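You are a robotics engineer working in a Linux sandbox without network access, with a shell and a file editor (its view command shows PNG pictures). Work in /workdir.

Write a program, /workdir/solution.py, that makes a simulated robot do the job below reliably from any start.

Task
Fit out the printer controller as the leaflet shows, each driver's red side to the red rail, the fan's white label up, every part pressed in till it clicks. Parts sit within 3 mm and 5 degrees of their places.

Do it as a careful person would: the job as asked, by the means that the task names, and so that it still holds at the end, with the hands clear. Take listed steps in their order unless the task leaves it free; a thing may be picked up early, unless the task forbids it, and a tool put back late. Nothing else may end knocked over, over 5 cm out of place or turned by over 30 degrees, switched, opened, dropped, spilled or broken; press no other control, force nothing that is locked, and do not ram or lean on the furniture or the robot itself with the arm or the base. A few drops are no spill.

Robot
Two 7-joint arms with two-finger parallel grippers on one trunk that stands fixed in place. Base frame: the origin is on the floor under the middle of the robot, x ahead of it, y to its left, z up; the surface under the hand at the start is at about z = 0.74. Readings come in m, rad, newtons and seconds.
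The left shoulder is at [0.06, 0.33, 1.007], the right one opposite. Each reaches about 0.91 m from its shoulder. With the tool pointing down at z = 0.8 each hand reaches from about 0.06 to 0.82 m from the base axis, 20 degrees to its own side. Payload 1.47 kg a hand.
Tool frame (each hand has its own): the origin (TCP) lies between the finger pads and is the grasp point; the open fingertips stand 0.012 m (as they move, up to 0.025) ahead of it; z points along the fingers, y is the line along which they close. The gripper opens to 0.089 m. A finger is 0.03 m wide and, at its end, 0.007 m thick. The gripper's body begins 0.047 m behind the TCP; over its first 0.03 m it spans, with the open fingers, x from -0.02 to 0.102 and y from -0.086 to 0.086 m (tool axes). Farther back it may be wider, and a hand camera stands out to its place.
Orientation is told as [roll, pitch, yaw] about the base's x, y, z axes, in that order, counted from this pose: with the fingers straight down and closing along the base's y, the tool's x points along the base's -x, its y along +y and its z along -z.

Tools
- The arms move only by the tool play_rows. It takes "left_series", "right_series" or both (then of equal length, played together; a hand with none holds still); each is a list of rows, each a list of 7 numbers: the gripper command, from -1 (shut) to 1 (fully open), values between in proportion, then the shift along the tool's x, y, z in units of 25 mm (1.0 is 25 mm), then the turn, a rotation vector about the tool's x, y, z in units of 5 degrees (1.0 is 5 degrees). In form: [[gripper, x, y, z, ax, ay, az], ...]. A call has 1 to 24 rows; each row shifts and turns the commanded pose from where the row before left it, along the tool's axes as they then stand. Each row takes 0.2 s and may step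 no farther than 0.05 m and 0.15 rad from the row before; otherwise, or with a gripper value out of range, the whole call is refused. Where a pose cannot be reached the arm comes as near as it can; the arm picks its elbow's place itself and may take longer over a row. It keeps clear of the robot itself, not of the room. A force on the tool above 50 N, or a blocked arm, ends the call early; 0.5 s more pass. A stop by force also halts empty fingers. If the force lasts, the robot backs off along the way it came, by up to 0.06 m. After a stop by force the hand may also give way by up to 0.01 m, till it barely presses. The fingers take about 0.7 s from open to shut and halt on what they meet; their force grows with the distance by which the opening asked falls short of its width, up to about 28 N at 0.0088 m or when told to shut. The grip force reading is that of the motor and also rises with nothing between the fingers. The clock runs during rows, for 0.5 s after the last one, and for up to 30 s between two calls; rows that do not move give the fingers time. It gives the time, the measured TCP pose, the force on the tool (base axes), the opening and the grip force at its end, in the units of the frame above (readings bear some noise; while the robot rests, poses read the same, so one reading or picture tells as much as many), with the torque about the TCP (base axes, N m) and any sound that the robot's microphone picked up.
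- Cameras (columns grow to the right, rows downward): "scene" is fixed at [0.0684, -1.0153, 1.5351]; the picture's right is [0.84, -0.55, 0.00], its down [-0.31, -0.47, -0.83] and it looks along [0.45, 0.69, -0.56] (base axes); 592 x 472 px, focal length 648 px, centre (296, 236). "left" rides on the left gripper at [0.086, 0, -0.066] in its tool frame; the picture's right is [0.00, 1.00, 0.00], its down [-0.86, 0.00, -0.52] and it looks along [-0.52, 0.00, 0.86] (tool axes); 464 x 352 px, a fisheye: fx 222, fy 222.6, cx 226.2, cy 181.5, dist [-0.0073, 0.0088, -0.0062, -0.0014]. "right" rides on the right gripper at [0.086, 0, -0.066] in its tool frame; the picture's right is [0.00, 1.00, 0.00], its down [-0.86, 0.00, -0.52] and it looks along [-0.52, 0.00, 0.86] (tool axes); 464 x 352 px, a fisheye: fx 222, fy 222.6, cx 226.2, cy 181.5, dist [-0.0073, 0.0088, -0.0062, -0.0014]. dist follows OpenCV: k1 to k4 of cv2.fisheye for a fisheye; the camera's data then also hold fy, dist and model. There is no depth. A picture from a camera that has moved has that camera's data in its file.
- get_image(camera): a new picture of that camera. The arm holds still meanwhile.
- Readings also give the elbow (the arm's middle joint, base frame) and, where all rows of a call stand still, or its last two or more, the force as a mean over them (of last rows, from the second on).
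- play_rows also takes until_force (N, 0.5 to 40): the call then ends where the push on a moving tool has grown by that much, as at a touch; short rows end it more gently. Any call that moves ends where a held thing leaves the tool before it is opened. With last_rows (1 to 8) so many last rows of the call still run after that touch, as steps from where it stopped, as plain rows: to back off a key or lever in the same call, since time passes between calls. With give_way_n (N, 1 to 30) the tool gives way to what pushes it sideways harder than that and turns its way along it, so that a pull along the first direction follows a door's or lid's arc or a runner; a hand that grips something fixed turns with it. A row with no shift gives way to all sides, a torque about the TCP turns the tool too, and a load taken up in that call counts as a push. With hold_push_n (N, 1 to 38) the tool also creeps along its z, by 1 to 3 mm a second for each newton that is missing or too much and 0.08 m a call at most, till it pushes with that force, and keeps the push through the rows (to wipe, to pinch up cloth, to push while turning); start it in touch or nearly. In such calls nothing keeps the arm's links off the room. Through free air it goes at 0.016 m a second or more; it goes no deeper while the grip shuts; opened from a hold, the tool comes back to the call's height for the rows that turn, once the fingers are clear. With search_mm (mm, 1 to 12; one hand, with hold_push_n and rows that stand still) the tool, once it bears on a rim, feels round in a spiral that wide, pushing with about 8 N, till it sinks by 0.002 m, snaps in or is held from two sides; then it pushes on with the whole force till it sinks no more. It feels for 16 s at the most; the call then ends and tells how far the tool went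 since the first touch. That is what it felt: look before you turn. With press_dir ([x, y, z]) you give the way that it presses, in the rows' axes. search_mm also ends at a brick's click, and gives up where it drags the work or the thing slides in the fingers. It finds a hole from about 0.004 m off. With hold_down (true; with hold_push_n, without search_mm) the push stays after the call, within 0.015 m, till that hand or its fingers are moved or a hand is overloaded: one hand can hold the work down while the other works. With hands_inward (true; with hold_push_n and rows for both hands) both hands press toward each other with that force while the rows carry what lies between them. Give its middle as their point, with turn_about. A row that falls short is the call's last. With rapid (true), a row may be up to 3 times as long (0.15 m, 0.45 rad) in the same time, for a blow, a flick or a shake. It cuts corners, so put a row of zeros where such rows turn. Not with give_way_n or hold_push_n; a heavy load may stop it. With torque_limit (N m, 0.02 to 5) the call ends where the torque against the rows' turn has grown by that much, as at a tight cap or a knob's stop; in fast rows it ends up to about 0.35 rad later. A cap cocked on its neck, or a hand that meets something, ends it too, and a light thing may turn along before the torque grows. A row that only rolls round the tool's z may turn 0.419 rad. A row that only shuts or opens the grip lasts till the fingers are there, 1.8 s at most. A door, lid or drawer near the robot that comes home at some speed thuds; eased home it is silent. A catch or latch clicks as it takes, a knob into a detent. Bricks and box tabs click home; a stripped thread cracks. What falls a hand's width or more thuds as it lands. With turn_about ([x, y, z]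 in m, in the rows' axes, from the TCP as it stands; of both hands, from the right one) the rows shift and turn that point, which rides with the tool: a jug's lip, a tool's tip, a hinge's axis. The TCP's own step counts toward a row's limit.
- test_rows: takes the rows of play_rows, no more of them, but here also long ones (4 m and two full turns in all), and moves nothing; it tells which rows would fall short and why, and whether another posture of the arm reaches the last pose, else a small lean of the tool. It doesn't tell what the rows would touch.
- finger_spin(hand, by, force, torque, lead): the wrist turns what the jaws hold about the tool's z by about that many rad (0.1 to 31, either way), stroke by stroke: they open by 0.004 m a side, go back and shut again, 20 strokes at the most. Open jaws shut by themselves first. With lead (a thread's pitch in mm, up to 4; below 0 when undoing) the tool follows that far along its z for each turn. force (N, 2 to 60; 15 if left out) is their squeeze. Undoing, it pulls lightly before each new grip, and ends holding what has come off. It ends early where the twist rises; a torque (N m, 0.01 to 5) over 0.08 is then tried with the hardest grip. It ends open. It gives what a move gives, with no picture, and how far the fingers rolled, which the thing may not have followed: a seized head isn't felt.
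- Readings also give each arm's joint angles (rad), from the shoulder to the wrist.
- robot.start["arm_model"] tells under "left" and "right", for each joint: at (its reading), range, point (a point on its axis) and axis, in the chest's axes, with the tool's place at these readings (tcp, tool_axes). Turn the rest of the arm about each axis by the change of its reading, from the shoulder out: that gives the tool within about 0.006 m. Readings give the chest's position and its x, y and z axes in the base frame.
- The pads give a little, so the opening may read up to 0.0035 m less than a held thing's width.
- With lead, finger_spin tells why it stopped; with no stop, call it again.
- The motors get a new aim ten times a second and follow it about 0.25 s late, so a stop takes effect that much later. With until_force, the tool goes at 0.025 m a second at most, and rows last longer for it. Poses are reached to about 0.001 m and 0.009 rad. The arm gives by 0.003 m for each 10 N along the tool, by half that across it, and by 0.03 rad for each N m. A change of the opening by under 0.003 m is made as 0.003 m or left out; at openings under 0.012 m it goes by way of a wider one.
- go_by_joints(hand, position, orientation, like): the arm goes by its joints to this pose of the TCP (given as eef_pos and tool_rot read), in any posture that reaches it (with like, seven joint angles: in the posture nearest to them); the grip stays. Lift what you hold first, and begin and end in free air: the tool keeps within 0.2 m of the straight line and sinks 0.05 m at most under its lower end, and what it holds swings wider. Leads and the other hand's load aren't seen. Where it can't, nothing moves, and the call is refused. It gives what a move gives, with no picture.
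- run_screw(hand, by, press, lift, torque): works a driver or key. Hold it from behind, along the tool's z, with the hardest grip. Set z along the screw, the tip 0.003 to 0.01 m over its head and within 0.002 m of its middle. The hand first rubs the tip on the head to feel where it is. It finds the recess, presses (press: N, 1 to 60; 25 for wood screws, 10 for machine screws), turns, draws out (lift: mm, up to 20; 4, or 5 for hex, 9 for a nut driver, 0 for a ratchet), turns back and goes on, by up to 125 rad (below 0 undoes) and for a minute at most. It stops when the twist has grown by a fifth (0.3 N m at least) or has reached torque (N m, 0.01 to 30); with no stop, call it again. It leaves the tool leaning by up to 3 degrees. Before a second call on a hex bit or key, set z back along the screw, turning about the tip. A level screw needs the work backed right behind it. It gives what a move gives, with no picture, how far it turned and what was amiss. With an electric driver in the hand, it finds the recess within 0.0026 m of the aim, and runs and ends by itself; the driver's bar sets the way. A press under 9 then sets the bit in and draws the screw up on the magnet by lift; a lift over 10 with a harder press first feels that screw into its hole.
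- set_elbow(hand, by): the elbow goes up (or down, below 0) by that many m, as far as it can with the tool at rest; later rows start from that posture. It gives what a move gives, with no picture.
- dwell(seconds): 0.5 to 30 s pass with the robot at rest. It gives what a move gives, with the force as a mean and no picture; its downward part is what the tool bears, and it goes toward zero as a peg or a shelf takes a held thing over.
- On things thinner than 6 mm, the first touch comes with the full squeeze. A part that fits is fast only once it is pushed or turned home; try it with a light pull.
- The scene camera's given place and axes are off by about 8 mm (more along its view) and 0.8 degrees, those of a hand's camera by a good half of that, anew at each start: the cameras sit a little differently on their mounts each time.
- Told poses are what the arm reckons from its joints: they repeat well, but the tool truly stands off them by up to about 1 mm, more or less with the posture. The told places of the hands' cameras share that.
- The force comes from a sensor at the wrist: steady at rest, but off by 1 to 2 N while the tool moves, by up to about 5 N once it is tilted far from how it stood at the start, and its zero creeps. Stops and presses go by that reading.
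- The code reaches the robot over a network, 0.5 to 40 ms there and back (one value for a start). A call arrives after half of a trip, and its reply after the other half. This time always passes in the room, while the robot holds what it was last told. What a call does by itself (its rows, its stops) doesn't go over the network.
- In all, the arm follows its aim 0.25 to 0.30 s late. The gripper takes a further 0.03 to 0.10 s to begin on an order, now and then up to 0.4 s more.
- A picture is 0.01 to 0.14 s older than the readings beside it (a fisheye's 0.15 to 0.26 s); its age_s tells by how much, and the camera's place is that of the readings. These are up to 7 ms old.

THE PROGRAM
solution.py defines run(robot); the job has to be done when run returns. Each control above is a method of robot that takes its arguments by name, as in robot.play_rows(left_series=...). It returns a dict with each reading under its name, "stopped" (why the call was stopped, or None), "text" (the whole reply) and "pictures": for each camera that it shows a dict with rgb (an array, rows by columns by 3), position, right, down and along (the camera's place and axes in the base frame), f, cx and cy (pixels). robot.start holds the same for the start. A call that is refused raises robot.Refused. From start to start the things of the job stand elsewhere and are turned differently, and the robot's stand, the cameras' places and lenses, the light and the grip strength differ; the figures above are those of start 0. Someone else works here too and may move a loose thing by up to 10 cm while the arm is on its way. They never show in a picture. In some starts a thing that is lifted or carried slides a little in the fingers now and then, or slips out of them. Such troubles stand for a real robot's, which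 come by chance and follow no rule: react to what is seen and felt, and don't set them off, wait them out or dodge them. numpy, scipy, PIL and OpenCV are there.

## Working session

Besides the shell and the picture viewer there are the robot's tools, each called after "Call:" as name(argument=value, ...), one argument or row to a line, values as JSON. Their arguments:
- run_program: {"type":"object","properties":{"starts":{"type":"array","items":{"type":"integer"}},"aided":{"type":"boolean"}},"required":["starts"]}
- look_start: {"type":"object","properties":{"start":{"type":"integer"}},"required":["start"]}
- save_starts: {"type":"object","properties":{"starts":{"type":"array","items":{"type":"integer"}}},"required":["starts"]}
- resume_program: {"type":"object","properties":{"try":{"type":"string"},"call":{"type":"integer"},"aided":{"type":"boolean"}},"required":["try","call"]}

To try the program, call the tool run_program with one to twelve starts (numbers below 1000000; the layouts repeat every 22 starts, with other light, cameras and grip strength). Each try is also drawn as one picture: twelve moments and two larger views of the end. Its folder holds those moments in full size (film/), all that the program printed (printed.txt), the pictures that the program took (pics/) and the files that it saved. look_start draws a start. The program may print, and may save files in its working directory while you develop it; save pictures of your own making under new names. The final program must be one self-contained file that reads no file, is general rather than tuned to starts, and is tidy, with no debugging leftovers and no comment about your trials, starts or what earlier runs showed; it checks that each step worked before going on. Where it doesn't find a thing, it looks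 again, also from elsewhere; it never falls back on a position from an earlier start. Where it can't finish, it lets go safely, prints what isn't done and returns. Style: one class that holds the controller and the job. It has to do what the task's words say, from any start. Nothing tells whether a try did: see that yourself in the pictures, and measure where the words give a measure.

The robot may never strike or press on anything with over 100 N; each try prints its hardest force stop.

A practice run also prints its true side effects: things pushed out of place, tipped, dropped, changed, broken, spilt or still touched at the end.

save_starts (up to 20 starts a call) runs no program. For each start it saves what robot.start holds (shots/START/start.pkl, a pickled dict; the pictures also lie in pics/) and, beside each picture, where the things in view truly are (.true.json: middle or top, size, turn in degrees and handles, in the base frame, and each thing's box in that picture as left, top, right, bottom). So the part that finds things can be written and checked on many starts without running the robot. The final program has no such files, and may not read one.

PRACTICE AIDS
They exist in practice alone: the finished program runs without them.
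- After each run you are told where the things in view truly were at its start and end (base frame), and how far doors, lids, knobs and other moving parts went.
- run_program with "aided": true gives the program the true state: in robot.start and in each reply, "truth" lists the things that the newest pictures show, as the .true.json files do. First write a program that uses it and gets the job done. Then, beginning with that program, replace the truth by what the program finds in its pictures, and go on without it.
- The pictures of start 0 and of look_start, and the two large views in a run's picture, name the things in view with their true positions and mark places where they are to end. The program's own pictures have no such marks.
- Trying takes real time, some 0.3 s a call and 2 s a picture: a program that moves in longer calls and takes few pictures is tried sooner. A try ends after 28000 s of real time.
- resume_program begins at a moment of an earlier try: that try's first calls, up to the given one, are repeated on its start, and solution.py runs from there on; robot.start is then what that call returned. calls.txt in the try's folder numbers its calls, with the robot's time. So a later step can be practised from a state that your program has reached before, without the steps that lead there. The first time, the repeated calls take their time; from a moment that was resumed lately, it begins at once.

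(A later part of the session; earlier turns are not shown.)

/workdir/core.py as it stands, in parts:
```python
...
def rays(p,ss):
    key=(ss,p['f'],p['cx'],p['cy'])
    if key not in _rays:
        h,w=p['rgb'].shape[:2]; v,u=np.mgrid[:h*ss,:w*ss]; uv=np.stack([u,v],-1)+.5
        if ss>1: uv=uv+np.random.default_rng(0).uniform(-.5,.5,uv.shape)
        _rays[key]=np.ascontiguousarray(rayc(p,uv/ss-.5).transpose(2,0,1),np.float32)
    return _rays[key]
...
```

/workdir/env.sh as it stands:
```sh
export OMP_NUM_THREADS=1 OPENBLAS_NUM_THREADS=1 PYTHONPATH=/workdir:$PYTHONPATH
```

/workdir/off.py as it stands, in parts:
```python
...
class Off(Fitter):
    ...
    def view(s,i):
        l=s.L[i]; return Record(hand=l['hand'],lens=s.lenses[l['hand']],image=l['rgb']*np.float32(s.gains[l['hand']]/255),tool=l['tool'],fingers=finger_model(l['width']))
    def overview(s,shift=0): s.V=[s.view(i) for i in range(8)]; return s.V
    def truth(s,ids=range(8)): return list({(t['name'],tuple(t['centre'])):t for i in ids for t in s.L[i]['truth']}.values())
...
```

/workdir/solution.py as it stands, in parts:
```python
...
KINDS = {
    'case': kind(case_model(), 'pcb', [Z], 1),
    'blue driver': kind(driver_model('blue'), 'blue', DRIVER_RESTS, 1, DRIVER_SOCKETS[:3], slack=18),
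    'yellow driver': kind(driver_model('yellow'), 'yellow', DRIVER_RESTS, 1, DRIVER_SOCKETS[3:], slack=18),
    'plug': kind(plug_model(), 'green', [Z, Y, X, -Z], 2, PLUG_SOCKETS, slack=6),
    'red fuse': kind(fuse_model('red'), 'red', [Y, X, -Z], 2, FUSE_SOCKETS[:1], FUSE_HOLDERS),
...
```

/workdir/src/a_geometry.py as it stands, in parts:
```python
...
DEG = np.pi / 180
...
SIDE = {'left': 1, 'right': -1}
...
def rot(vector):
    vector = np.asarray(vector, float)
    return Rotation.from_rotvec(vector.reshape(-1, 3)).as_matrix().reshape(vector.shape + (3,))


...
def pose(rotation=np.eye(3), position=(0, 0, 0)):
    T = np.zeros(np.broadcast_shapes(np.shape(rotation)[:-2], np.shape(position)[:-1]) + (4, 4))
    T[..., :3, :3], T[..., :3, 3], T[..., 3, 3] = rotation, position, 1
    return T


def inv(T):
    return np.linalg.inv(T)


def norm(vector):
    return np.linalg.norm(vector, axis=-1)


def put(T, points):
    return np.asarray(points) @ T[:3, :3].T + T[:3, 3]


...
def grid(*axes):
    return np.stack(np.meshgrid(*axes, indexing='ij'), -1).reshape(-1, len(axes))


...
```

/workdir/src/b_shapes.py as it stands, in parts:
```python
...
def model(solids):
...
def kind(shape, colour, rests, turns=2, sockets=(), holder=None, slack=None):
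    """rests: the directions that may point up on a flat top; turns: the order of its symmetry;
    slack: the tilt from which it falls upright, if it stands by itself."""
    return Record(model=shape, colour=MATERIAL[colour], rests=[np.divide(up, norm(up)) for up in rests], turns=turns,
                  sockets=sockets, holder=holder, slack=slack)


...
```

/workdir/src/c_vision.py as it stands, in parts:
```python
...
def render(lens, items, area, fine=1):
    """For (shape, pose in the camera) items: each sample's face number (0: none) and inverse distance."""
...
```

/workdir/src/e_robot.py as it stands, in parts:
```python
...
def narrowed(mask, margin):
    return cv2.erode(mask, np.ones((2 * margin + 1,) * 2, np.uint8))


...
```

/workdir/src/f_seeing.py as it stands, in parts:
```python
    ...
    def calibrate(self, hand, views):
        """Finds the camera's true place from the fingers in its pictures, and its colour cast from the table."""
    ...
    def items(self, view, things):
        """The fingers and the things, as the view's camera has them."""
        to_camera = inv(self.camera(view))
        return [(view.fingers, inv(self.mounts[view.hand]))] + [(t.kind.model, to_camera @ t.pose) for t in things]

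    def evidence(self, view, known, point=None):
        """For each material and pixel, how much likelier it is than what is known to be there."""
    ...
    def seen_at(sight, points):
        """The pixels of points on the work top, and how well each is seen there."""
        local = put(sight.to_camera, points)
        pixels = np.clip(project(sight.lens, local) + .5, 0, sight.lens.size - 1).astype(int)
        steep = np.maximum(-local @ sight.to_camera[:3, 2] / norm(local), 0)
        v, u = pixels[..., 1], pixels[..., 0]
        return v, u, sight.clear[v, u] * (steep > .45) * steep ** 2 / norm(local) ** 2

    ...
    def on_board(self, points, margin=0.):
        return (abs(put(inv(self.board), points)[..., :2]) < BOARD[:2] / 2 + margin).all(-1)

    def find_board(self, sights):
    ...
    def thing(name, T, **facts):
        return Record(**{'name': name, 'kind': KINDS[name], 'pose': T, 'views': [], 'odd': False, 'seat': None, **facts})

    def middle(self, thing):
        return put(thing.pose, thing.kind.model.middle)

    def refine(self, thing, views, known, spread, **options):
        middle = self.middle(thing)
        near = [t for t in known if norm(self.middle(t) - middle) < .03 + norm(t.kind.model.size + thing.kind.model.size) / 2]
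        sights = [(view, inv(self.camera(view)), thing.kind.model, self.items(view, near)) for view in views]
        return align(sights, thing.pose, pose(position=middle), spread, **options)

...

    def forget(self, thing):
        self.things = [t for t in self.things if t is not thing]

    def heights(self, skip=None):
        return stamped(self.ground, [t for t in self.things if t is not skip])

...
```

```bash
cd /workdir && cat src/f_seeing.py off.py ts.py src/dev_gather.py
```

```text
    # ------------------------------------------------------------ taking pictures

    def snap(self, hand):
        picture = self.robot.get_image(camera=hand)['pictures'][hand]
        return Record(hand=hand, lens=self.lenses[hand], image=picture['rgb'] * np.float32(self.gains[hand] / 255),
                      tool=self.tool(hand), fingers=finger_model(self.width(hand)))

    def camera(self, view):
        return view.tool @ self.mounts[view.hand]

    def overview(self, shift=0.):
        """Pictures of the whole work top from above."""
        views = []
        for hand, side in SIDE.items():
            self.take_up(hand)
            for x, y, opening in ((.5, .28, 55), (.73, .28, 70), (.73, .09, 25), (.5, .09, 89)):
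                above = pose(rot(np.pi * Z) @ rot(18 * DEG * Y) @ DOWN, [x - .06, side * y - .05, TABLE + .21])
                if self.travel(hand, shifted(above, shift * (Y - X))):
                    self.grip(hand, opening)
                    views.append(self.snap(hand))
        return views

    def look(self, point, distance, earlier=(), hands=SIDE):
        """A close picture of a point, from another side than the earlier views; None if there is no way to it."""
        heights, options = widened(self.heights(), 10), []
        angles = grid(np.arange(0, 360, 20), (-15, 0, 15, 30, 45), (-20, 0, 20)) * DEG
        turns = rot(angles[:, :1] * Z) @ rot(angles[:, 1:2] * Y) @ rot(angles[:, 2:] * X) @ DOWN
        for hand, far in itertools.product(hands, (0, .03, .07)):
            mount, opening = self.mounts[hand], self.width(hand)
            tools = pose(turns, point - turns @ put(mount, np.multiply([0, -.12, .993], distance + far)))
            sight = (tools @ mount)[:, :3, 3] - point
            sight /= norm(sight)[:, None]
            line = point + sight[:, None] * np.linspace(.035, .1, 10)[:, None]
            free = (line[..., 2] > heights[cells(line)]).all(1)
            free &= clearance(heights, tools, np.vstack(hand_outline(opening, opening))) > .012
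            if not free.any():
                continue
            joints, cost = postures(self.arms[hand], tools[free])
            cost += .12 * norm(joints - self.joints(hand)) + 15 * far + .3 * (hand in self.parked)
            cost += 3 * (np.arccos(sight[free, 2]) - 25 * DEG) ** 2
            for view in earlier:
                other = self.camera(view)[:3, 3] - point
                cost += 3 * np.maximum(0, 45 * DEG - np.arccos(np.clip(sight[free] @ other / norm(other), -1, 1)))
            options += [(cost[i], hand, tools[free][i]) for i in np.argsort(cost)[:2] if np.isfinite(cost[i])]
        for _, hand, tool in sorted(options, key=lambda option: option[0])[:5]:
            self.take_up(hand)
            if self.travel(hand, tool):
                return self.snap(hand)
        return None

    def calibrate(self, hand, views):
        """Finds the camera's true place from the fingers in its pictures, and its colour cast from the table."""
        lens, start = self.lenses[hand], inv(self.mounts[hand])
        shifts, contrast = grid(*[np.arange(-12, 13, 2) * MM] * 3), 0
        for view in views:
            near = render(lens, [(view.fingers, start)], np.r_[0, 0, lens.size])[1]
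            rim = np.where(cv2.erode(near, np.ones((9, 9))) > 0, 0, cv2.dilate(near, np.ones((9, 9))))
            v, u = np.nonzero(rim[:np.nonzero(near)[0].min() + 50])
            v, u = v[::7], u[::7]
            pixels = project(lens, lens.rays[1][:, v, u].T / rim[v, u, None] + shifts[:, None])
            pixels = np.clip(pixels + .5, 0, lens.size - 1).astype(int)
            sign = near[v, u] > 0
            contrast -= np.log(view.image.mean(2) + .1)[pixels[..., 1], pixels[..., 0]] @ (sign - sign.mean())
        start = shifted(start, shifts[contrast.argmax()])
        sights = [(view, np.eye(4), view.fingers, []) for view in views]
        self.mounts[hand] = inv(align(sights, start, start, (5, 5, 5, .26, .26, .26), (3, 2, 2, 1.5, 1, 1, .7, .7, .7)))
        colours = np.vstack([view.image[40:200, 90:370].reshape(-1, 3) for view in views])
        greenness = np.log((colours[:, 1] + .05) / (colours[:, 0] + .05))
        table = (greenness > np.percentile(greenness, 5) + .15) & (colours.min(1) > .6 * colours.max(1))
        self.gains[hand] = np.float32(PALETTE['table'] / np.median(colours[table], 0))
        for view in views:
            view.image *= self.gains[hand]

    # ------------------------------------------------------------ finding things

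    def items(self, view, things):
        """The fingers and the things, as the view's camera has them."""
        to_camera = inv(self.camera(view))
        return [(view.fingers, inv(self.mounts[view.hand]))] + [(t.kind.model, to_camera @ t.pose) for t in things]

    def evidence(self, view, known, point=None):
        """For each material and pixel, how much likelier it is than what is known to be there."""
        lens, camera, items = view.lens, self.camera(view), self.items(view, known)
        likelihood = self.likelihood[:, colour_codes(view.image)]
        faces, near = render(lens, items, np.r_[0, 0, lens.size])
        expected = np.concatenate([[MATERIAL['table']]] + [shape.materials for shape, _ in items])[faces]
        usual = likelihood[[MATERIAL['table'], MATERIAL['wood']]].max(0)
        usual = np.maximum(usual, 0)
        for material in np.unique(expected):
            usual = np.where(widened(np.uint8(expected == material), 2), np.maximum(usual, likelihood[material]), usual)
        size = int(.011 * lens.focal[0] / (camera[2, 3] - TABLE))
        yellow = likelihood[MATERIAL['yellow']]
        cloth = widened(narrowed(np.uint8(blur(np.float32(yellow > usual), 1.5) > .5), size), size + 3)
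        usual = np.where(cloth, np.maximum(usual, yellow), usual)
        hidden = (faces > 0) & (faces <= len(view.fingers.planes))
        if point is not None:
            hidden |= near * (norm(point - camera[:3, 3]) - .02) > 1
        rays = lens.rays[1]
        clear = (widened(np.uint8(hidden), 1) == 0) & (rays[2] > .53) & (rays[1] < .4)
        clear[[0, -1]] = clear[:, [0, -1]] = False
        return Record(lens=lens, to_camera=inv(camera), clear=clear, likelihood=likelihood,
                      evidence=np.clip(likelihood - usual, -2, 3) * clear)

    @staticmethod
    def seen_at(sight, points):
        """The pixels of points on the work top, and how well each is seen there."""
        local = put(sight.to_camera, points)
        pixels = np.clip(project(sight.lens, local) + .5, 0, sight.lens.size - 1).astype(int)
        steep = np.maximum(-local @ sight.to_camera[:3, 2] / norm(local), 0)
        v, u = pixels[..., 1], pixels[..., 0]
        return v, u, sight.clear[v, u] * (steep > .45) * steep ** 2 / norm(local) ** 2

    def mosaic(self, sights, layers):
        """The layers of several pictures, laid over the tiles of the work top."""
        total, weights = 0, 1e-6
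        for sight, layer in zip(sights, layers):
            v, u, weight = self.seen_at(sight, TILES)
            total, weights = total + weight * layer[v, u], weights + weight
        return np.float32(total / weights)

    def on_board(self, points, margin=0.):
        return (abs(put(inv(self.board), points)[..., :2]) < BOARD[:2] / 2 + margin).all(-1)

    def find_board(self, sights):
        wood = blur(self.mosaic(sights, [np.tanh(s.likelihood[MATERIAL['wood']] - s.likelihood[MATERIAL['table']]) for s in sights]), 1)
        best, reach = np.array([.65, 0, -np.pi / 2]), np.array([.3, .4, np.pi / 2])
        along = np.linspace(-.95, .95, 30)[:, None]
        edge = np.vstack([s * k + along * k[::-1] for k in np.eye(2) for s in (-1, 1)])
        outward = np.where(abs(edge) == 1, edge, 0)
        for count, depth in ((31, .025), (13, .012), (11, .006), (11, .003), (9, .003)):
            options = best + reach * grid(*[np.linspace(-1, 1, count)] * 3)
            contrast = 0
            for sign in (-1, 1):
                points = (edge * BOARD[:2] / 2 + sign * depth * outward) @ [1, 1j] * np.exp(1j * options[:, 2:])
                i, j = ((np.stack([points.real, points.imag], -1) + options[:, None, :2] - TILES[0, 0, :2]) / (TILE * MM)).T
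                contrast -= sign * cv2.remap(wood, np.float32(j), np.float32(i), cv2.INTER_LINEAR).sum(0)
            best, reach = options[contrast.argmax()], reach * 4 / count
        self.board = pose(rot(best[2] * Z), [*best[:2], TABLE + BOARD[2]])
        self.things = [self.thing(name, self.board @ pose(position=[x * MM, y * MM, 0]))
                       for name, places in HOLDERS.items() for x, y in places]

    def map_ground(self, sights):
        """Heights of the table and the board, and of whatever else is large: low beside the board, a slope behind it."""
        free = self.on_board(TILES, .01) | (stamped(np.zeros(MAP_SIZE, np.float32), self.things)[cells(TILES)] > 0)
        for sight in sights:
            v, u, weight = self.seen_at(sight, TILES)
            table = sight.likelihood[MATERIAL['table']] > np.maximum(sight.likelihood[MATERIAL['wood']], 1)
            free |= (blur(np.float32(table), 1)[v, u] > .8) & (weight > 0)
        large = widened(narrowed(np.uint8(~free), 6), 6) > 0
        behind = large & (put(inv(self.board), TILES)[..., 1] > BOARD[1] / 2)
        heights = np.where(behind, np.minimum(.01 + 2.1 * TILE * MM * np.cumsum(behind, 0), .28), .06 * large)
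        self.ground = np.float32(TABLE + np.kron(heights, np.ones((TILE, TILE))))
        outline = put(self.board, np.array([[1, 1, 0], [1, -1, 0], [-1, -1, 0], [-1, 1, 0]]) * BOARD / 2)
        cv2.fillConvexPoly(self.ground, np.transpose(cells(outline)[::-1]), TABLE + BOARD[2])

    @staticmethod
    def thing(name, T, **facts):
        return Record(**{'name': name, 'kind': KINDS[name], 'pose': T, 'views': [], 'odd': False, 'seat': None, **facts})

    def middle(self, thing):
        return put(thing.pose, thing.kind.model.middle)

    def refine(self, thing, views, known, spread, **options):
        middle = self.middle(thing)
        near = [t for t in known if norm(self.middle(t) - middle) < .03 + norm(t.kind.model.size + thing.kind.model.size) / 2]
        sights = [(view, inv(self.camera(view)), thing.kind.model, self.items(view, near)) for view in views]
        return align(sights, thing.pose, pose(position=middle), spread, **options)

    def recognise(self, names, point, sights, radius, guesses=(), tumbled=False):
        """The best few matches for things of these names that lie within radius of a point."""
        steps = np.linspace(-radius, radius, 13)
        places = np.r_[point[:2], TABLE] + grid(steps, steps, [0, BOARD[2]])
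        places = places[np.where(places[:, 2] > TABLE, self.on_board(places, .005), ~self.on_board(places, -.005))]
        spot, found = places.mean(0), []
        for name in names:
            kind = KINDS[name]
            yaws = rot(np.outer(np.arange(0, 360 / kind.turns, 12 if kind.model.size[0] < .1 else 5) * DEG, Z))
            options = [(T, places - spot, False) for up in kind.rests for T in resting(kind.model, yaws @ aligning(up, Z), spot)]
            if tumbled:
                offsets = grid(steps[2:-2], steps[2:-2], np.linspace(0, .016, 5) + places[:, 2].min() - spot[2])
                turns = Rotation.random(1600 // kind.turns, random_state=0).as_matrix()
                options += [(T, offsets, True) for T in resting(kind.model, turns, spot)]
            for T, offsets, odd in options:
                scores = match(sights, kind.model, T, offsets)
                found.append(self.thing(name, shifted(T, offsets[scores.argmax()]), score=scores.max(), odd=odd))
        return found

    def identify(self, names, point, views, radius, guesses=(), tumbled=False, skip=None):
        """What lies near a point, with its pose, or None. Guesses are things that may well be there."""
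        known = [t for t in self.things if t is not skip]
        sights = [self.evidence(view, known, point) for view in views]
        weights = np.array([self.seen_at(sight, point)[2] for sight in sights])
        best = [i for i in np.argsort(-weights)[:3] if weights[i] > 0]
        if not best:
            return None
        views, sights = [views[i] for i in best], [sights[i] for i in best]
        found = sorted(self.recognise(names, point, sights, radius, tumbled=tumbled), key=lambda t: -t.score)
        finalists = []
        for odd, count in ((False, 4), (True, 6)):
            chosen = []
            for t in found:
                if t.odd == odd and len(chosen) < count and not any(self.alike(t, other, 25 * DEG) for other in chosen):
                    chosen.append(t)
            finalists += [t for t in chosen if t.score > .6 * found[0].score]
        nudges = grid(*[np.linspace(-4, 4, 5) * MM] * 2, [0])
        for guess in guesses:
            scores = match(sights, guess.kind.model, guess.pose, nudges)
            finalists.append(self.thing(guess.name, shifted(guess.pose, nudges[scores.argmax()]), odd=guess.odd))
        for t in finalists:
            t.pose = self.refine(t, views, known, FREE if t.odd or t.kind.model.size[0] > .1 else RESTING)
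            t.score = match(sights, t.kind.model, t.pose, np.zeros((1, 3)), 3000)[0]
            t.sureness = t.score / np.sort(t.kind.model.size / MM)[1:].prod()
            t.views = views
        self.finalists = finalists
        return max(finalists, key=lambda t: t.score * (.9 if t.odd else 1), default=None)

    @staticmethod
    def alike(a, b, within):
        symmetric = turned(np.arange(a.kind.turns) * 2 * np.pi / a.kind.turns)
        return a.name == b.name and norm(rotvec(inv(b.pose) @ a.pose @ symmetric)).min() < within

    def search(self, name, views, count=1):
        """Adds to the known things up to count more of this kind's colour that the views show."""
        kind = KINDS[name]
        names = [other for other in KINDS if KINDS[other].colour == kind.colour]
        size = kind.model.size[:2].min()
        sights = [self.evidence(view, self.things) for view in views]
        heat = blur(self.mosaic(sights, [np.maximum(s.evidence[kind.colour], 0) for s in sights]), max(size, .02) / 3 / (TILE * MM))
        heat *= put(inv(self.board), TILES)[..., 1] < BOARD[1] / 2 + .04
        heat *= self.on_board(TILES, .25)
        found = []
        for _ in range(count + 2):
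            point = TILES.reshape(-1, 3)[heat.argmax()]
            if heat.max() < .15:
                break
            heat[norm(TILES - point) < max(.018, .8 * size)] = 0
            guesses = [self.thing(other, t.pose) for other in names for t in self.things
                       if t.name == KINDS[other].holder and norm(t.pose[:3, 3] - point) < .03]
            thing = self.identify(names, point, views, max(.012, .3 * size), guesses)
            if thing and thing.sureness > .3:
                found.append(thing)
                self.things.append(thing)
        for thing in sorted(found, key=lambda t: -t.score)[count:]:
            self.things.remove(thing)

    def survey(self):
        views = self.overview()
        for hand in SIDE:
            self.calibrate(hand, [view for view in views if view.hand == hand])
        sights = [self.evidence(view, []) for view in views]
        self.find_board(sights)
        for name, count in (('case', 1), ('lid', 1), ('wifi module', 1), ('blue driver', 4), ('yellow driver', 2),
                            ('plug', 3), ('red fuse', 1), ('fan', 1)):
            self.search(name, views, count)
        self.map_ground(sights)

    def heights(self, skip=None):
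        return stamped(self.ground, [t for t in self.things if t is not skip])

    def note(self, *words):
        pass

import pickle,time,glob,sys,os
SRC=sorted(f[:-3] for f in os.listdir('/workdir/src') if f[1]=='_')
def load_src(names=None): return ''.join(open('/workdir/src/%s.py'%n).read() for n in (names.split() if names else SRC))
open('/tmp/prog_%d.py'%os.getpid(),'w').write(load_src()); exec(compile(load_src(),'/tmp/prog_%d.py'%os.getpid(),'exec'))
np.set_printoptions(suppress=True,linewidth=190,precision=2)
def logfile(n): return sorted(glob.glob('/workdir/runs/*_start%d/log.pkl'%n))[0]
class Off(Fitter):
    def __init__(s,n):
        s.D=D=pickle.load(open(logfile(n) if isinstance(n,int) else n,'rb')); super().__init__(Record(start=D['start'])); s.L=D['log']
    def view(s,i):
        l=s.L[i]; return Record(hand=l['hand'],lens=s.lenses[l['hand']],image=l['rgb']*np.float32(s.gains[l['hand']]/255),tool=l['tool'],fingers=finger_model(l['width']))
    def overview(s,shift=0): s.V=[s.view(i) for i in range(8)]; return s.V
    def truth(s,ids=range(8)): return list({(t['name'],tuple(t['centre'])):t for i in ids for t in s.L[i]['truth']}.values())
    def note(s,*a): print(*a)
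    def draw(s,v,things,area=None,scale=1):
        area=np.r_[0,0,v.lens.size] if area is None else area
        faces,_=render(v.lens,s.items(v,things)[1:],area,2); im=cv2.resize(np.ascontiguousarray(crop(v.image,area)[...,::-1]),None,fx=scale,fy=scale,interpolation=cv2.INTER_CUBIC); im=(255*np.clip(im,0,1)**.8).astype(np.uint8)
        f=cv2.medianBlur(cv2.resize(faces.astype(np.float32),im.shape[1::-1],interpolation=cv2.INTER_NEAREST),3); e=cv2.morphologyEx(f,cv2.MORPH_GRADIENT,np.ones((2,2)))>0; im[e]=im[e]//2+np.array([127,0,127],np.uint8); return im
def tile(ims,c,out):
    h=max(i.shape[0] for i in ims); w=max(i.shape[1] for i in ims); ims=[np.pad(i,((0,h-i.shape[0]),(0,w-i.shape[1]),(0,0))) for i in ims]
    while len(ims)%c: ims.append(ims[0]*0)
    cv2.imwrite(out,np.vstack([np.hstack(ims[i:i+c]) for i in range(0,len(ims),c)]))
from off import *
for n in map(int,sys.argv[1:]):
    f=Off(n); t0=time.time(); f.survey(); tr=f.truth(); b=[t for t in tr if 'board' in t['name']][0]
    print(n,'%.0fs'%(time.time()-t0),'board',(f.board[:2,3]-b['centre'][:2])*1e3,round(np.arctan2(f.board[1,0],f.board[0,0])/DEG-b['yaw'],1),f.gains['left'],f.gains['right'])
    o=[]
    for t in f.things[6:]:
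        k=min(tr,key=lambda k:norm(k['centre']-f.middle(t))); e=norm(k['centre']-f.middle(t))*1e3; bad=e>4 or t.name.split()[-1] not in k['name'] and t.name.split()[0] not in k['name'] or abs(k['tilt']-tilt(t.pose)/DEG)>8
        o.append('%s%s %.0f/%.1f'%('\n   !! ' if bad else '',t.name,e,t.sureness)+(' (%s t%d vs t%d)\n'%(k['name'],k['tilt'],tilt(t.pose)/DEG) if bad else ''))
    print('  ',len(f.things)-6,', '.join(o),flush=True)
    pickle.dump((f.mounts,f.gains,f.board,[(t.name,t.pose) for t in f.things],f.ground),open('tmp/sv%d.pkl'%n,'wb'))
    H=cv2.applyColorMap(np.uint8(np.clip((f.heights()[::-3,::-3]-.73)/.08,0,1)*255),cv2.COLORMAP_JET)
    tile([f.draw(v,f.things) for v in f.V]+[H],3,'tmp/sv%d.png'%n)

import pickle,time
np.set_printoptions(suppress=True,linewidth=170,precision=4)
class Dev(Fitter):
    def __init__(s,robot):
        super().__init__(robot); s.log=[]; s.tag='survey'; s.truth={}; s.n=0
    def note(s,*a):
        if a[0]!='travel': print('  ',*a)
    def call(s,control,**k):
        ok=super().call(control,**k); s.n+=1
        if not ok: print('   STOP',control,s.reading['stopped'][:150])
        return ok
    def snap(s,hand):
        r=s.robot.get_image(camera=hand); p=r['pictures'][hand]
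        s.log.append(dict(hand=hand,rgb=p['rgb'],tool=s.tool(hand),width=s.width(hand),tag=s.tag,truth=r.get('truth')))
        for t in r.get('truth') or []: s.truth[(t['name'],tuple(t['centre']))]=t
        return Record(hand=hand,tool=s.tool(hand))
def run(robot):
    f=Dev(robot)
    try:
        f.overview(); th=list(f.truth.values())
        w=[t for t in th if 'wifi' in t['name']][0]['centre']; bx=w[0]+.105
        f.ground[:]=.753; xs=MAP_CORNER[0]+np.arange(MAP_SIZE[0])*MM
        f.ground=np.maximum(f.ground,np.clip(.76+(xs-bx-.165)*2.2,0,1.03)[:,None]).astype(np.float32)
        for t in th:
            if 'board' in t['name'] or 'leaflet' in t['name']: continue
            r=.11 if 'size' not in t else np.hypot(*t['size'][:2])/2
            m=np.zeros(MAP_SIZE,np.uint8); i,j=cells(np.array(t['centre'])); cv2.circle(m,(int(j),int(i)),int(r/MM),1,-1)
            f.ground[m>0]=np.maximum(f.ground[m>0],t.get('top_z') or t['foot_top_z'][1])
        for hand in SIDE: f.grip(hand,50)
        for t in sorted(th,key=lambda t:-t['centre'][1]):
            n=t['name']
            if not any(k in n for k in('driver','plug','fuse','wifi','lid','case')): continue
            f.tag=(n,t['centre']); V=[]
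            for k in range(2):
                v=f.look(np.array(t['centre']),.2 if 'controller' in n else .135,V)
                if v is None: print('NO VIEW',f.tag)
                else: V.append(v)
        print('calls',f.n,'cpu',time.process_time())
    finally:
        st={k:v for k,v in robot.start.items() if k!='text'}; pickle.dump(dict(start=st,log=f.log),open('log.pkl','wb'))
```

```bash
cd /workdir && sed -i 's/        for thing in sorted(found, key=lambda t: -t.score)\[count:\]:/        for thing in sorted(found, key=lambda t: -t.score)[count:]:/; s/            self.things.remove(thing)/            self.forget(thing)/' src/f_seeing.py && python - <<'E'
s=open('src/f_seeing.py').read()
s=s.replace("    def heights(self, skip=None):","    def forget(self, thing):\n        self.things = [t for t in self.things if t is not thing]\n\n    def heights(self, skip=None):")
open('src/f_seeing.py','w').write(s)
E
```

```text
(no output)
```

View /workdir/tmp/sv111.png

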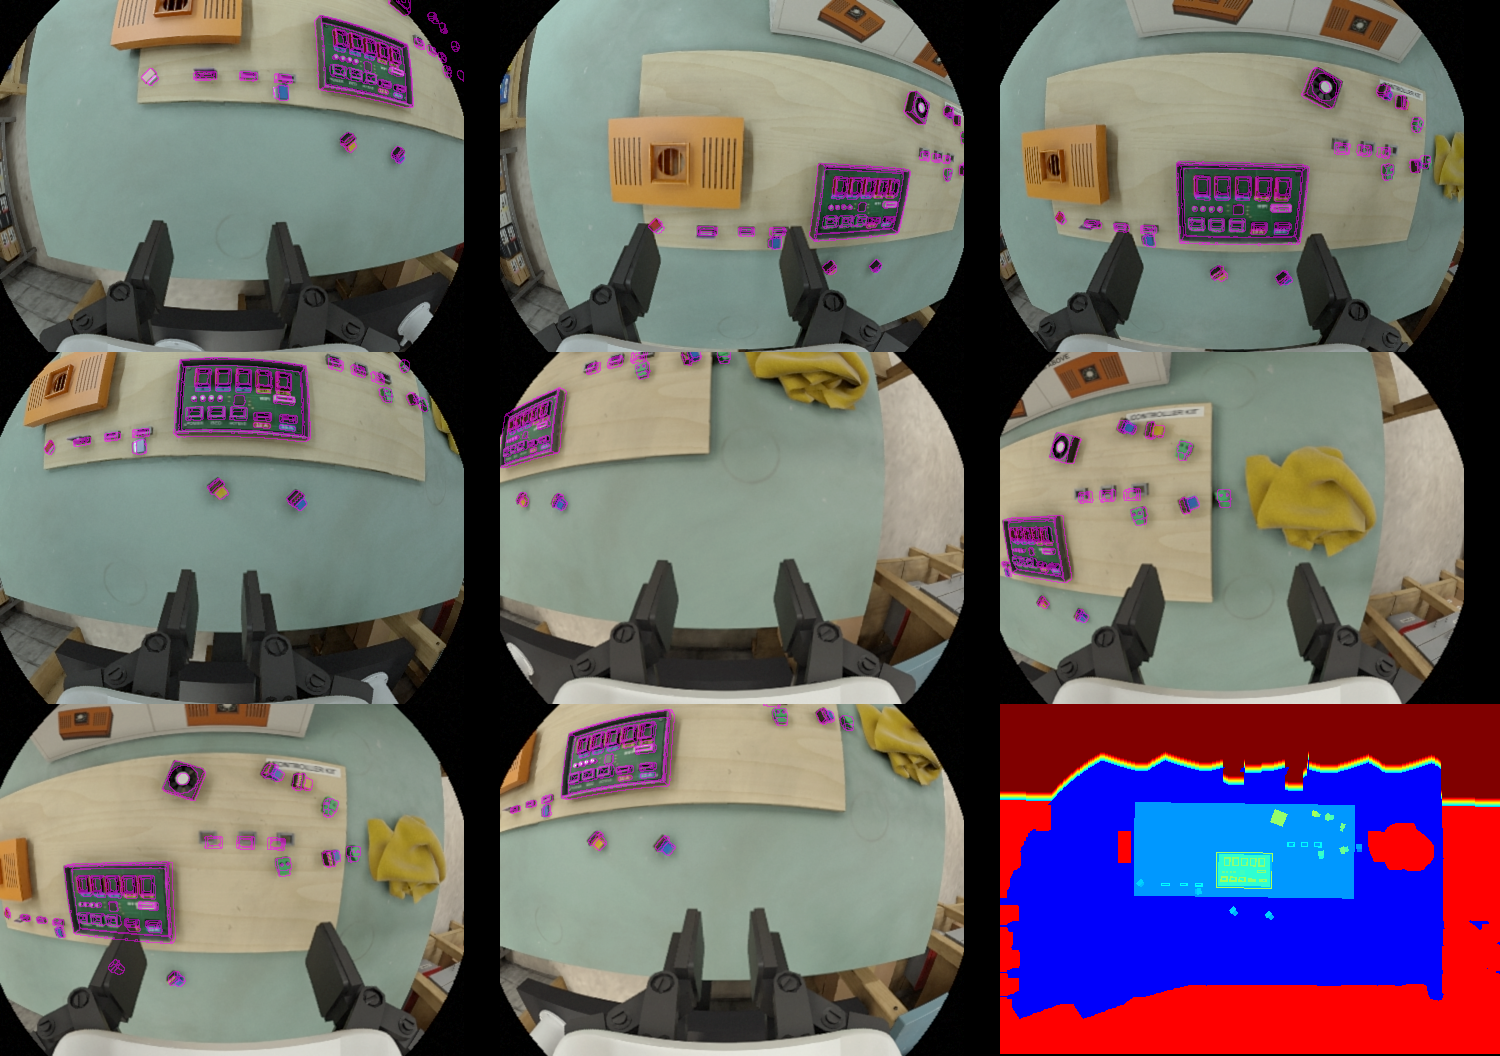

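```bash
cd /workdir && . ./env.sh
python - <<'E'
from off import *
f=Off(111)
for t in f.truth(): print(t)
import json
for n in range(22):
    fs=glob.glob('shots/%d/**/*scene*.true.json'%n,recursive=True)
    if not fs: print(n,'none'); continue
    tr=json.load(open(fs[0])); tr=tr if isinstance(tr,list) else tr.get('things',tr)
    b=[t for t in tr if 'board' in t['name']]; l=[t for t in tr if 'leaflet' in t['name']]; c=[t for t in tr if 'cloth' in t['name'] or 'rag' in t['name']]
    if b and l:
        B=pose(rot(b[0]['yaw']*DEG*Z),b[0]['centre']); print(n,put(inv(B),l[0]['centre']),l[0].get('yaw')-b[0]['yaw'],l[0].get('size'),[put(inv(B),k['centre']) for k in c])
E
```

```text
{'name': 'controller case', 'centre': [0.653, 0.018, 0.762], 'size': [0.168, 0.108, 0.02], 'yaw': -91.0, 'tilt': 0, 'foot_top_z': [0.752, 0.772]}
{'name': 'driver module', 'centre': [0.822, -0.199, 0.76], 'size': [0.017, 0.021, 0.023], 'yaw': -115.0, 'tilt': 103, 'foot_top_z': [0.749, 0.771]}
{'name': 'driver module', 'centre': [0.517, -0.058, 0.748], 'size': [0.017, 0.021, 0.023], 'yaw': -133.0, 'tilt': 103, 'foot_top_z': [0.737, 0.759]}
{'name': 'driver module', 'centre': [0.713, -0.284, 0.76], 'size': [0.017, 0.021, 0.023], 'yaw': -71.0, 'tilt': 103, 'foot_top_z': [0.749, 0.771]}
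{'name': 'driver module', 'centre': [0.53, 0.05, 0.748], 'size': [0.017, 0.021, 0.023], 'yaw': -142.0, 'tilt': 103, 'foot_top_z': [0.737, 0.759]}
{'name': 'driver module', 'centre': [0.812, -0.24, 0.76], 'size': [0.017, 0.021, 0.023], 'yaw': -104.0, 'tilt': 103, 'foot_top_z': [0.749, 0.771]}
{'name': 'terminal plug', 'centre': [0.699, -0.215, 0.758], 'size': [0.018, 0.013, 0.023], 'yaw': 99.0, 'tilt': 90, 'foot_top_z': [0.752, 0.765]}
{'name': 'terminal plug', 'centre': [0.718, -0.329, 0.749], 'size': [0.018, 0.013, 0.023], 'yaw': -133.0, 'tilt': 90, 'foot_top_z': [0.74, 0.758]}
{'name': 'terminal plug', 'centre': [0.782, -0.279, 0.758], 'size': [0.018, 0.013, 0.023], 'yaw': 63.0, 'tilt': 90, 'foot_top_z': [0.752, 0.765]}
{'name': 'flat fuse', 'centre': [0.613, 0.33, 0.755], 'size': [0.019, 0.005, 0.02], 'yaw': 132.0, 'tilt': 90, 'foot_top_z': [0.752, 0.757]}
{'name': 'flat fuse', 'centre': [0.59, 0.157, 0.755], 'size': [0.019, 0.005, 0.02], 'yaw': 4.0, 'tilt': 90, 'foot_top_z': [0.752, 0.757]}
{'name': 'wifi module', 'centre': [0.611, 0.254, 0.767], 'size': [0.025, 0.005, 0.028], 'yaw': -91.0, 'tilt': 0, 'foot_top_z': [0.754, 0.781]}
{'name': 'controller lid', 'centre': [0.71, 0.294, 0.774], 'size': [0.168, 0.108, 0.044], 'yaw': -92.0, 'tilt': 0, 'foot_top_z': [0.752, 0.796]}
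{'name': 'lid fan', 'centre': [0.81, -0.088, 0.762], 'size': [0.04, 0.04, 0.02], 'yaw': -21.0, 'tilt': 0, 'foot_top_z': [0.752, 0.772]}
{'name': 'controller kit board', 'centre': [0.713, 0.017, 0.75], 'size': [0.66, 0.28, 0.021], 'yaw': -91.0, 'tilt': 0, 'foot_top_z': [0.74, 0.761]}
{'name': 'leaflet', 'centre': [0.985, -0.043, 0.873], 'size': [0.42, 0.193, 0.265], 'yaw': -91.0, 'tilt': 0, 'foot_top_z': [0.74, 1.005]}
{'name': 'microfibre cloth', 'centre': [0.708, -0.463, 0.76], 'corners': [[0.791, -0.488, 0.741], [0.773, -0.36, 0.741], [0.679, -0.373, 0.755], [0.653, -0.533, 0.741]], 'top_z': 0.797, 'own_corners': [[0.696, -0.448, 0.741], [0.653, -0.533, 0.741], [0.78, -0.477, 0.741], [0.773, -0.36, 0.741]], 'lies_open': 0.22}
```

```bash
cd /workdir && . ./env.sh && ls shots shots/0 shots/0/pics; python - <<'E'
from off import *
import json
for n in range(26):
    fs=glob.glob('shots/%d/**/*.true.json'%n,recursive=True); tr=[]
    for fn in fs:
        d=json.load(open(fn)); 
        if n==0: print(fn,type(d),list(d)[:5] if isinstance(d,dict) else '')
        tr+= d if isinstance(d,list) else [x for v in d.values() if isinstance(v,list) for x in v if isinstance(x,dict)]
    tr=[t for t in tr if 'name' in t]
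    if n==0: print(tr[0])
    b=[t for t in tr if 'board' in t['name']]; l=[t for t in tr if 'leaflet' in t['name']]; c=[t for t in tr if 'cloth' in t['name'] or 'rag' in t['name']]
    if b and l:
        B=pose(rot(b[0]['yaw']*DEG*Z),b[0]['centre']); print(n,b[0]['centre'],b[0]['yaw'],put(inv(B),l[0]['centre'])*1e3,l[0].get('yaw')-b[0]['yaw'],l[0].get('size'),[put(inv(B),k['centre'])*1e3 for k in c[:1]])
E
```

```text
shots:
0
1
10
11
12
13
14
15
16
17
18
19
2
20
21
22
23
24
25
3
4
44
45
5
6
7
8
9

shots/0:
pics
start.pkl

shots/0/pics:
000_left.json
000_left.png
000_left.true.json
000_right.json
000_right.png
000_right.true.json
000_scene.json
000_scene.png
000_scene.true.json
shots/0/pics/000_scene.true.json <class 'dict'> ['time_s', 'things']
shots/0/pics/000_right.true.json <class 'dict'> ['time_s', 'things']
shots/0/pics/000_left.true.json <class 'dict'> ['time_s', 'things']
{'name': 'controller case', 'centre': [0.506, -0.087, 0.759], 'size': [0.168, 0.108, 0.02], 'yaw': -21.0, 'tilt': 6, 'foot_top_z': [0.739, 0.779], 'box': [181, 244, 273, 301]}
```

```bash
cd /workdir && . ./env.sh && python - <<'E'
from off import *
import json
d=json.load(open('shots/0/pics/000_scene.true.json')); print([t['name'] for t in d['things']])
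for n in range(110,122):
    tr=Off(n).truth()
    b=[t for t in tr if 'board' in t['name']]; l=[t for t in tr if 'leaflet' in t['name']]; c=[t for t in tr if 'cloth' in t['name'] or 'rag' in t['name']]
    if b and l:
        B=pose(rot(b[0]['yaw']*DEG*Z),b[0]['centre']); print(n,b[0]['centre'],b[0]['yaw'],put(inv(B),l[0]['centre'])*1e3,l[0].get('yaw')-b[0]['yaw'],l[0].get('size'),[put(inv(B),k['centre'])*1e3 for k in c[:1]], set(t['name'] for t in tr)-{'controller case','driver module','terminal plug','flat fuse','wifi module','controller lid','lid fan','controller kit board','leaflet'})
        P=np.array([put(inv(B),t['centre']) for t in tr if 'size' in t and t is not l[0]])*1e3; print('    ext',P.min(0),P.max(0))
E
```

```text
['controller case', 'driver module', 'driver module', 'driver module', 'driver module', 'driver module', 'terminal plug', 'terminal plug', 'terminal plug', 'flat fuse', 'flat fuse', 'wifi module', 'controller lid', 'lid fan', 'controller kit board']
110 [0.659, -0.09, 0.75] -90.0 [  0. 265. 123.] 0.0 [0.42, 0.193, 0.265] [array([473.,  -1.,  10.])] {'microfibre cloth'}
    ext [-252. -197.   -2.] [347. 105.  24.]
111 [0.713, 0.017, 0.75] -91.0 [ 55.24 273.01 123.  ] 0.0 [0.42, 0.193, 0.265] [array([480.01,   3.38,  10.  ])] {'microfibre cloth'}
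    ext [-311.21 -194.66   -2.  ] [345.86 112.75  24.  ]
112 [0.661, -0.059, 0.75] -91.0 [ -9.66 266.87 123.  ] 0.0 [0.42, 0.193, 0.265] [array([453.98,   4.92,  10.  ])] {'microfibre cloth'}
    ext [-281.74 -191.4    -2.  ] [309.5   84.71  24.  ]
113 [0.613, -0.049, 0.75] -91.0 [101.46 260.81 123.  ] 1.0 [0.42, 0.193, 0.265] [array([464.02,   3.1 ,  10.  ])] {'microfibre cloth'}
    ext [-234.18 -202.82   -7.  ] [309.95  90.33  24.  ]
114 [0.659, 0.01, 0.75] -90.0 [  0. 265. 123.] 0.0 [0.42, 0.193, 0.265] [array([473.,  -1.,  10.])] {'microfibre cloth'}
    ext [-271. -181.   -7.] [321. 159.  24.]
115 [0.609, -0.04, 0.75] -90.0 [ 41. 261. 123.] 0.0 [0.42, 0.193, 0.265] [array([473.,  -1.,  10.])] {'microfibre cloth'}
    ext [-235. -203.   -7.] [304.  96.  24.]
116 [0.611, -0.015, 0.75] -90.0 [ 25. 263. 123.] 0.0 [0.42, 0.193, 0.265] [array([498.,  -3.,  10.])] {'microfibre cloth'}
    ext [-314. -181.   -2.] [297. 131.  24.]
117 [0.609, -0.04, 0.75] -90.0 [ -6. 275. 123.] 0.0 [0.42, 0.193, 0.265] [array([473.,  -1.,  10.])] {'microfibre cloth'}
    ext [-283. -198.   -7.] [328. 129.  24.]
118 [0.709, -0.04, 0.75] -90.0 [-72. 255. 123.] 0.0 [0.42, 0.193, 0.265] [array([473.,  -1.,  10.])] {'microfibre cloth'}
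    ext [-235. -209.   -7.] [289. 117.  24.]
119 [0.606, 0.01, 0.75] -90.0 [-105.  274.  123.] 0.0 [0.42, 0.193, 0.265] [array([473.,   2.,  10.])] {'microfibre cloth'}
    ext [-235. -190.   -2.] [320. 125.  24.]
120 [0.609, -0.04, 0.75] -90.0 [ 29. 269. 123.] 2.0 [0.42, 0.193, 0.265] [array([473.,  -1.,  10.])] {'microfibre cloth'}
    ext [-235. -180.   -7.] [319. 113.  24.]
121 [0.759, 0.06, 0.75] -90.0 [  5. 254. 123.] 0.0 [0.42, 0.193, 0.265] [array([473.,  -1.,  10.])] {'microfibre cloth'}
    ext [-240. -173.   -7.] [326.  78.  24.]
```

```bash
cd /workdir && . ./env.sh && cat > tp.py <<'E'
from off import *
out=[]
for n in map(int,sys.argv[1:]):
    f=Off(n); V=f.overview()
    for h in SIDE: f.calibrate(h,[v for v in V if v.hand==h])
    S=[f.evidence(v,[]) for v in V]; f.find_board(S)
    tr=f.truth(); TH=[]
    for t in tr:
        for key,name in (('case','case'),('controller lid','lid'),('wifi','wifi module'),('fan','fan')):
            if key in t['name'] and t['tilt']==0:
                R=rot(t['yaw']*DEG*Z); th=f.thing(name,pose(R,t['centre']-R@KINDS[name].model.middle))
                ids=[i for i,l in enumerate(f.L) if l['tag']==(t['name'],t['centre'])]
                vs=[f.view(i) for i in ids] or V
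                if ids and norm(np.array(min([k for k in f.L[ids[0]]['truth'] if k['name']==t['name']]+[dict(centre=[0,0,0])],key=lambda k:norm(np.subtract(k['centre'],t['centre'])))['centre'])-t['centre'])>.002: continue
                th.pose=f.refine(th,vs,[],RESTING); TH.append((th,vs+V))
                if name=='wifi module': print(n,'wifi in board',put(inv(f.board),th.pose[:3,3])*1e3, 'err',(f.middle(th)-t['centre'])*1e3)
    hs=[]
    for h in f.things:
        T=f.refine(h,V,[t for t,_ in TH],(8,8,.1,.1,.1,.5),blurs=(3,3,2.5,2,2,1.5,1.2,1,.7,.7)); hs.append(put(inv(f.board),T[:3,3])[:2]*1e3); h.pose=T; TH.append((h,V))
    print(n,'holders',np.round(hs,1).tolist(),flush=True)
    for th,vs in TH:
        for v in vs:
            it=f.items(v,[th]); faces,_=render(v.lens,it,np.r_[0,0,v.lens.size]); mats=np.r_[-1,-np.ones(len(it[0][0].materials)),th.kind.model.materials][faces]
            for m in np.unique(mats[mats>=0]):
                k=(narrowed(np.uint8(mats==m),1)>0)&(v.lens.rays[1][2]>.55)
                if k.sum()>4: c=v.image[k]; out.append((n,th.name,list(PALETTE)[int(m)],c[np.random.randint(len(c),size=30)]))
    for v,s in zip(V,S):
        P=TILES.reshape(-1,3)[::37]; L=put(inv(f.board),P); lf=[t for t in tr if t['name']=='leaflet'][0]; cl=[t for t in tr if 'cloth' in t['name']][0]
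        for nm,Q in (('wood',P[f.on_board(P,-.02)]),('table',P[(L[:,1]<-.16)&(L[:,1]>-.3)&(abs(L[:,0])<.3)]),('leaf',np.array(lf['centre'])+grid([-.075],np.linspace(-.19,.19,40),[-.1])),('cloth',np.array(cl['centre'])+grid(*[np.linspace(-.03,.03,6)]*2,[.01]))):
            vv,u,w=f.seen_at(s,Q); c=v.image[vv,u][w>0]
            if len(c)>5: out.append((n,nm,nm,c[np.random.randint(len(c),size=30)]))
pickle.dump(out,open('tmp/pal%s.pkl'%sys.argv[1],'wb'))
E
(python tp.py 110 111 112 113 114 115 > tmp/a.txt 2>&1 & python tp.py 116 117 118 119 120 121 > tmp/b.txt 2>&1; wait); cat tmp/a.txt tmp/b.txt
python - <<'E'
import pickle,numpy as np
np.set_printoptions(suppress=True,linewidth=190,precision=2)
o=pickle.load(open('tmp/pal110.pkl','rb'))+pickle.load(open('tmp/pal116.pkl','rb'))
for k in sorted(set((a[1],a[2]) for a in o)):
    c=np.vstack([a[3] for a in o if (a[1],a[2])==k]); c=c[np.argsort(c.sum(1))]; n=len(c)
    print(k,n,*[np.median(c[int(n*p):int(n*(p+.08))+1],0) for p in (.05,.25,.46,.7,.9)])
E
```

```text
110 wifi in board [-236.25 -103.98    1.15] err [ 0.16 -0.53  0.15]
110 holders [[136.2, 24.5], [183.5, 24.9], [223.6, 22.2], [-131.1, -105.0], [-181.0, -104.6], [-236.1, -104.3]]
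111 wifi in board [-234.59 -103.81    1.02] err [-0.4  -0.61  0.02]
111 holders [[136.7, 24.3], [183.4, 24.2], [220.6, 23.6], [-130.1, -104.7], [-178.7, -104.4], [-234.2, -104.0]]
112 wifi in board [-235.04 -105.32    0.94] err [ 0.14 -0.14 -0.06]
112 holders [[135.4, 23.0], [183.7, 22.9], [222.7, 21.6], [-131.2, -105.3], [-180.8, -105.0], [-236.0, -105.0]]
113 wifi in board [-235.47 -106.06    1.06] err [-0.91 -0.15  0.06]
113 holders [[135.1, 22.7], [182.9, 22.2], [224.8, 22.6], [-132.0, -105.3], [-181.5, -105.2], [-236.4, -105.4]]
114 wifi in board [-237.32 -106.2     0.99] err [ 0.02 -0.38 -0.01]
114 holders [[134.1, 23.8], [182.6, 22.9], [223.3, 22.9], [-132.7, -105.1], [-182.4, -105.0], [-237.2, -105.3]]
115 wifi in board [-235.7  -106.45    1.06] err [-0.46  0.    0.06]
115 holders [[134.3, 24.0], [182.6, 23.2], [224.3, 22.9], [-132.7, -105.8], [-181.7, -105.8], [-236.4, -105.9]]
116 wifi in board [-235.76 -105.32    1.04] err [0.2  0.02 0.04]
116 holders [[135.1, 22.6], [184.3, 22.1], [219.8, 21.8], [-131.6, -105.2], [-181.0, -104.9], [-236.2, -104.8]]
117 wifi in board [-236.15 -105.87    1.  ] err [-0.73 -0.07  0.  ]
117 holders [[135.2, 23.9], [183.8, 23.9], [217.8, 23.2], [-130.8, -105.0], [-180.2, -105.0], [-235.4, -105.1]]
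118 wifi in board [-236.38 -104.63    0.86] err [ 0.05 -0.31 -0.14]
118 holders [[136.3, 23.7], [181.9, 22.8], [220.9, 21.9], [-132.0, -105.0], [-181.7, -104.3], [-237.1, -104.2]]
119 wifi in board [-236.26 -104.69    0.93] err [ 0.16 -1.28 -0.07]
119 holders [[134.8, 23.6], [182.9, 23.1], [221.3, 22.9], [-132.4, -104.0], [-181.9, -103.8], [-236.1, -104.1]]
120 wifi in board [-236.88 -106.69    1.11] err [-0.87  0.91  0.11]
120 holders [[135.2, 23.7], [182.6, 24.1], [222.5, 22.8], [-131.1, -106.5], [-180.2, -106.3], [-235.2, -106.4]]
121 wifi in board [-236.54 -104.25    0.97] err [ 0.01 -0.49 -0.03]
121 holders [[134.8, 23.8], [182.2, 23.9], [224.6, 23.1], [-131.5, -104.8], [-181.3, -104.7], [-236.5, -104.3]]
('case', 'black') 2070 [0.02 0.03 0.02] [0.05 0.06 0.05] [0.09 0.1  0.09] [0.15 0.16 0.14] [0.25 0.27 0.26]
('case', 'blue') 1680 [0.17 0.29 0.42] [0.21 0.35 0.51] [0.25 0.4  0.54] [0.34 0.47 0.59] [0.45 0.56 0.66]
('case', 'green') 2040 [0.02 0.17 0.06] [0.05 0.23 0.1 ] [0.09 0.28 0.14] [0.15 0.35 0.21] [0.25 0.47 0.31]
('case', 'grey') 2100 [0.07 0.09 0.08] [0.13 0.15 0.14] [0.19 0.2  0.18] [0.25 0.26 0.23] [0.37 0.36 0.34]
('case', 'pcb') 2070 [0.08 0.19 0.12] [0.12 0.25 0.16] [0.14 0.28 0.19] [0.18 0.32 0.23] [0.28 0.4  0.31]
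('case', 'red') 2070 [0.21 0.05 0.03] [0.27 0.08 0.06] [0.31 0.12 0.1 ] [0.42 0.2  0.17] [0.57 0.4  0.38]
('case', 'silver') 1710 [0.18 0.24 0.2 ] [0.32 0.38 0.36] [0.42 0.48 0.46] [0.55 0.58 0.57] [0.82 0.84 0.84]
('case', 'white') 2010 [0.27 0.28 0.24] [0.38 0.4  0.36] [0.46 0.49 0.46] [0.57 0.58 0.54] [0.7  0.7  0.66]
('case', 'yellow') 1470 [0.31 0.28 0.11] [0.39 0.34 0.17] [0.43 0.39 0.21] [0.49 0.45 0.25] [0.59 0.53 0.28]
('cloth', 'cloth') 1260 [0.37 0.29 0.07] [0.49 0.41 0.11] [0.56 0.46 0.14] [0.61 0.51 0.14] [0.66 0.55 0.2 ]
('fan', 'black') 2970 [0.03 0.02 0.02] [0.09 0.08 0.06] [0.13 0.11 0.09] [0.19 0.18 0.17] [0.32 0.32 0.3 ]
('fan', 'white') 2760 [0.55 0.61 0.61] [0.62 0.67 0.66] [0.68 0.71 0.69] [0.78 0.77 0.73] [0.85 0.84 0.8 ]
('fuse holder', 'grey') 4590 [0.2  0.2  0.18] [0.26 0.27 0.26] [0.32 0.33 0.31] [0.38 0.39 0.37] [0.47 0.46 0.44]
('leaf', 'leaf') 1440 [0.26 0.15 0.07] [0.36 0.2  0.09] [0.45 0.32 0.29] [0.55 0.54 0.49] [0.65 0.62 0.56]
('lid', 'dark') 2130 [0.06 0.01 0.  ] [0.18 0.07 0.  ] [0.27 0.15 0.05] [0.35 0.24 0.13] [0.47 0.34 0.21]
('lid', 'orange') 2700 [0.43 0.25 0.07] [0.56 0.33 0.1 ] [0.65 0.44 0.17] [0.7  0.5  0.29] [0.83 0.57 0.37]
('plug holder', 'grey') 6540 [0.17 0.17 0.15] [0.26 0.26 0.23] [0.33 0.33 0.3 ] [0.42 0.42 0.38] [0.58 0.54 0.45]
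('table', 'table') 2490 [0.32 0.38 0.35] [0.39 0.48 0.45] [0.43 0.53 0.49] [0.5  0.58 0.52] [0.58 0.66 0.59]
('wifi holder', 'grey') 1890 [0.14 0.13 0.12] [0.2  0.19 0.18] [0.26 0.24 0.21] [0.32 0.31 0.3 ] [0.43 0.42 0.47]
('wifi module', 'black') 1170 [0.09 0.07 0.06] [0.12 0.11 0.1 ] [0.15 0.14 0.13] [0.19 0.19 0.17] [0.25 0.25 0.25]
('wifi module', 'purple') 1410 [0.23 0.16 0.24] [0.28 0.21 0.35] [0.33 0.26 0.38] [0.4  0.34 0.45] [0.47 0.37 0.55]
('wifi module', 'silver') 1260 [0.3  0.27 0.24] [0.38 0.37 0.33] [0.42 0.42 0.38] [0.51 0.52 0.53] [0.67 0.66 0.67]
('wood', 'wood') 2880 [0.19 0.24 0.17] [0.49 0.46 0.36] [0.56 0.55 0.45] [0.66 0.61 0.48] [0.76 0.69 0.55]
```

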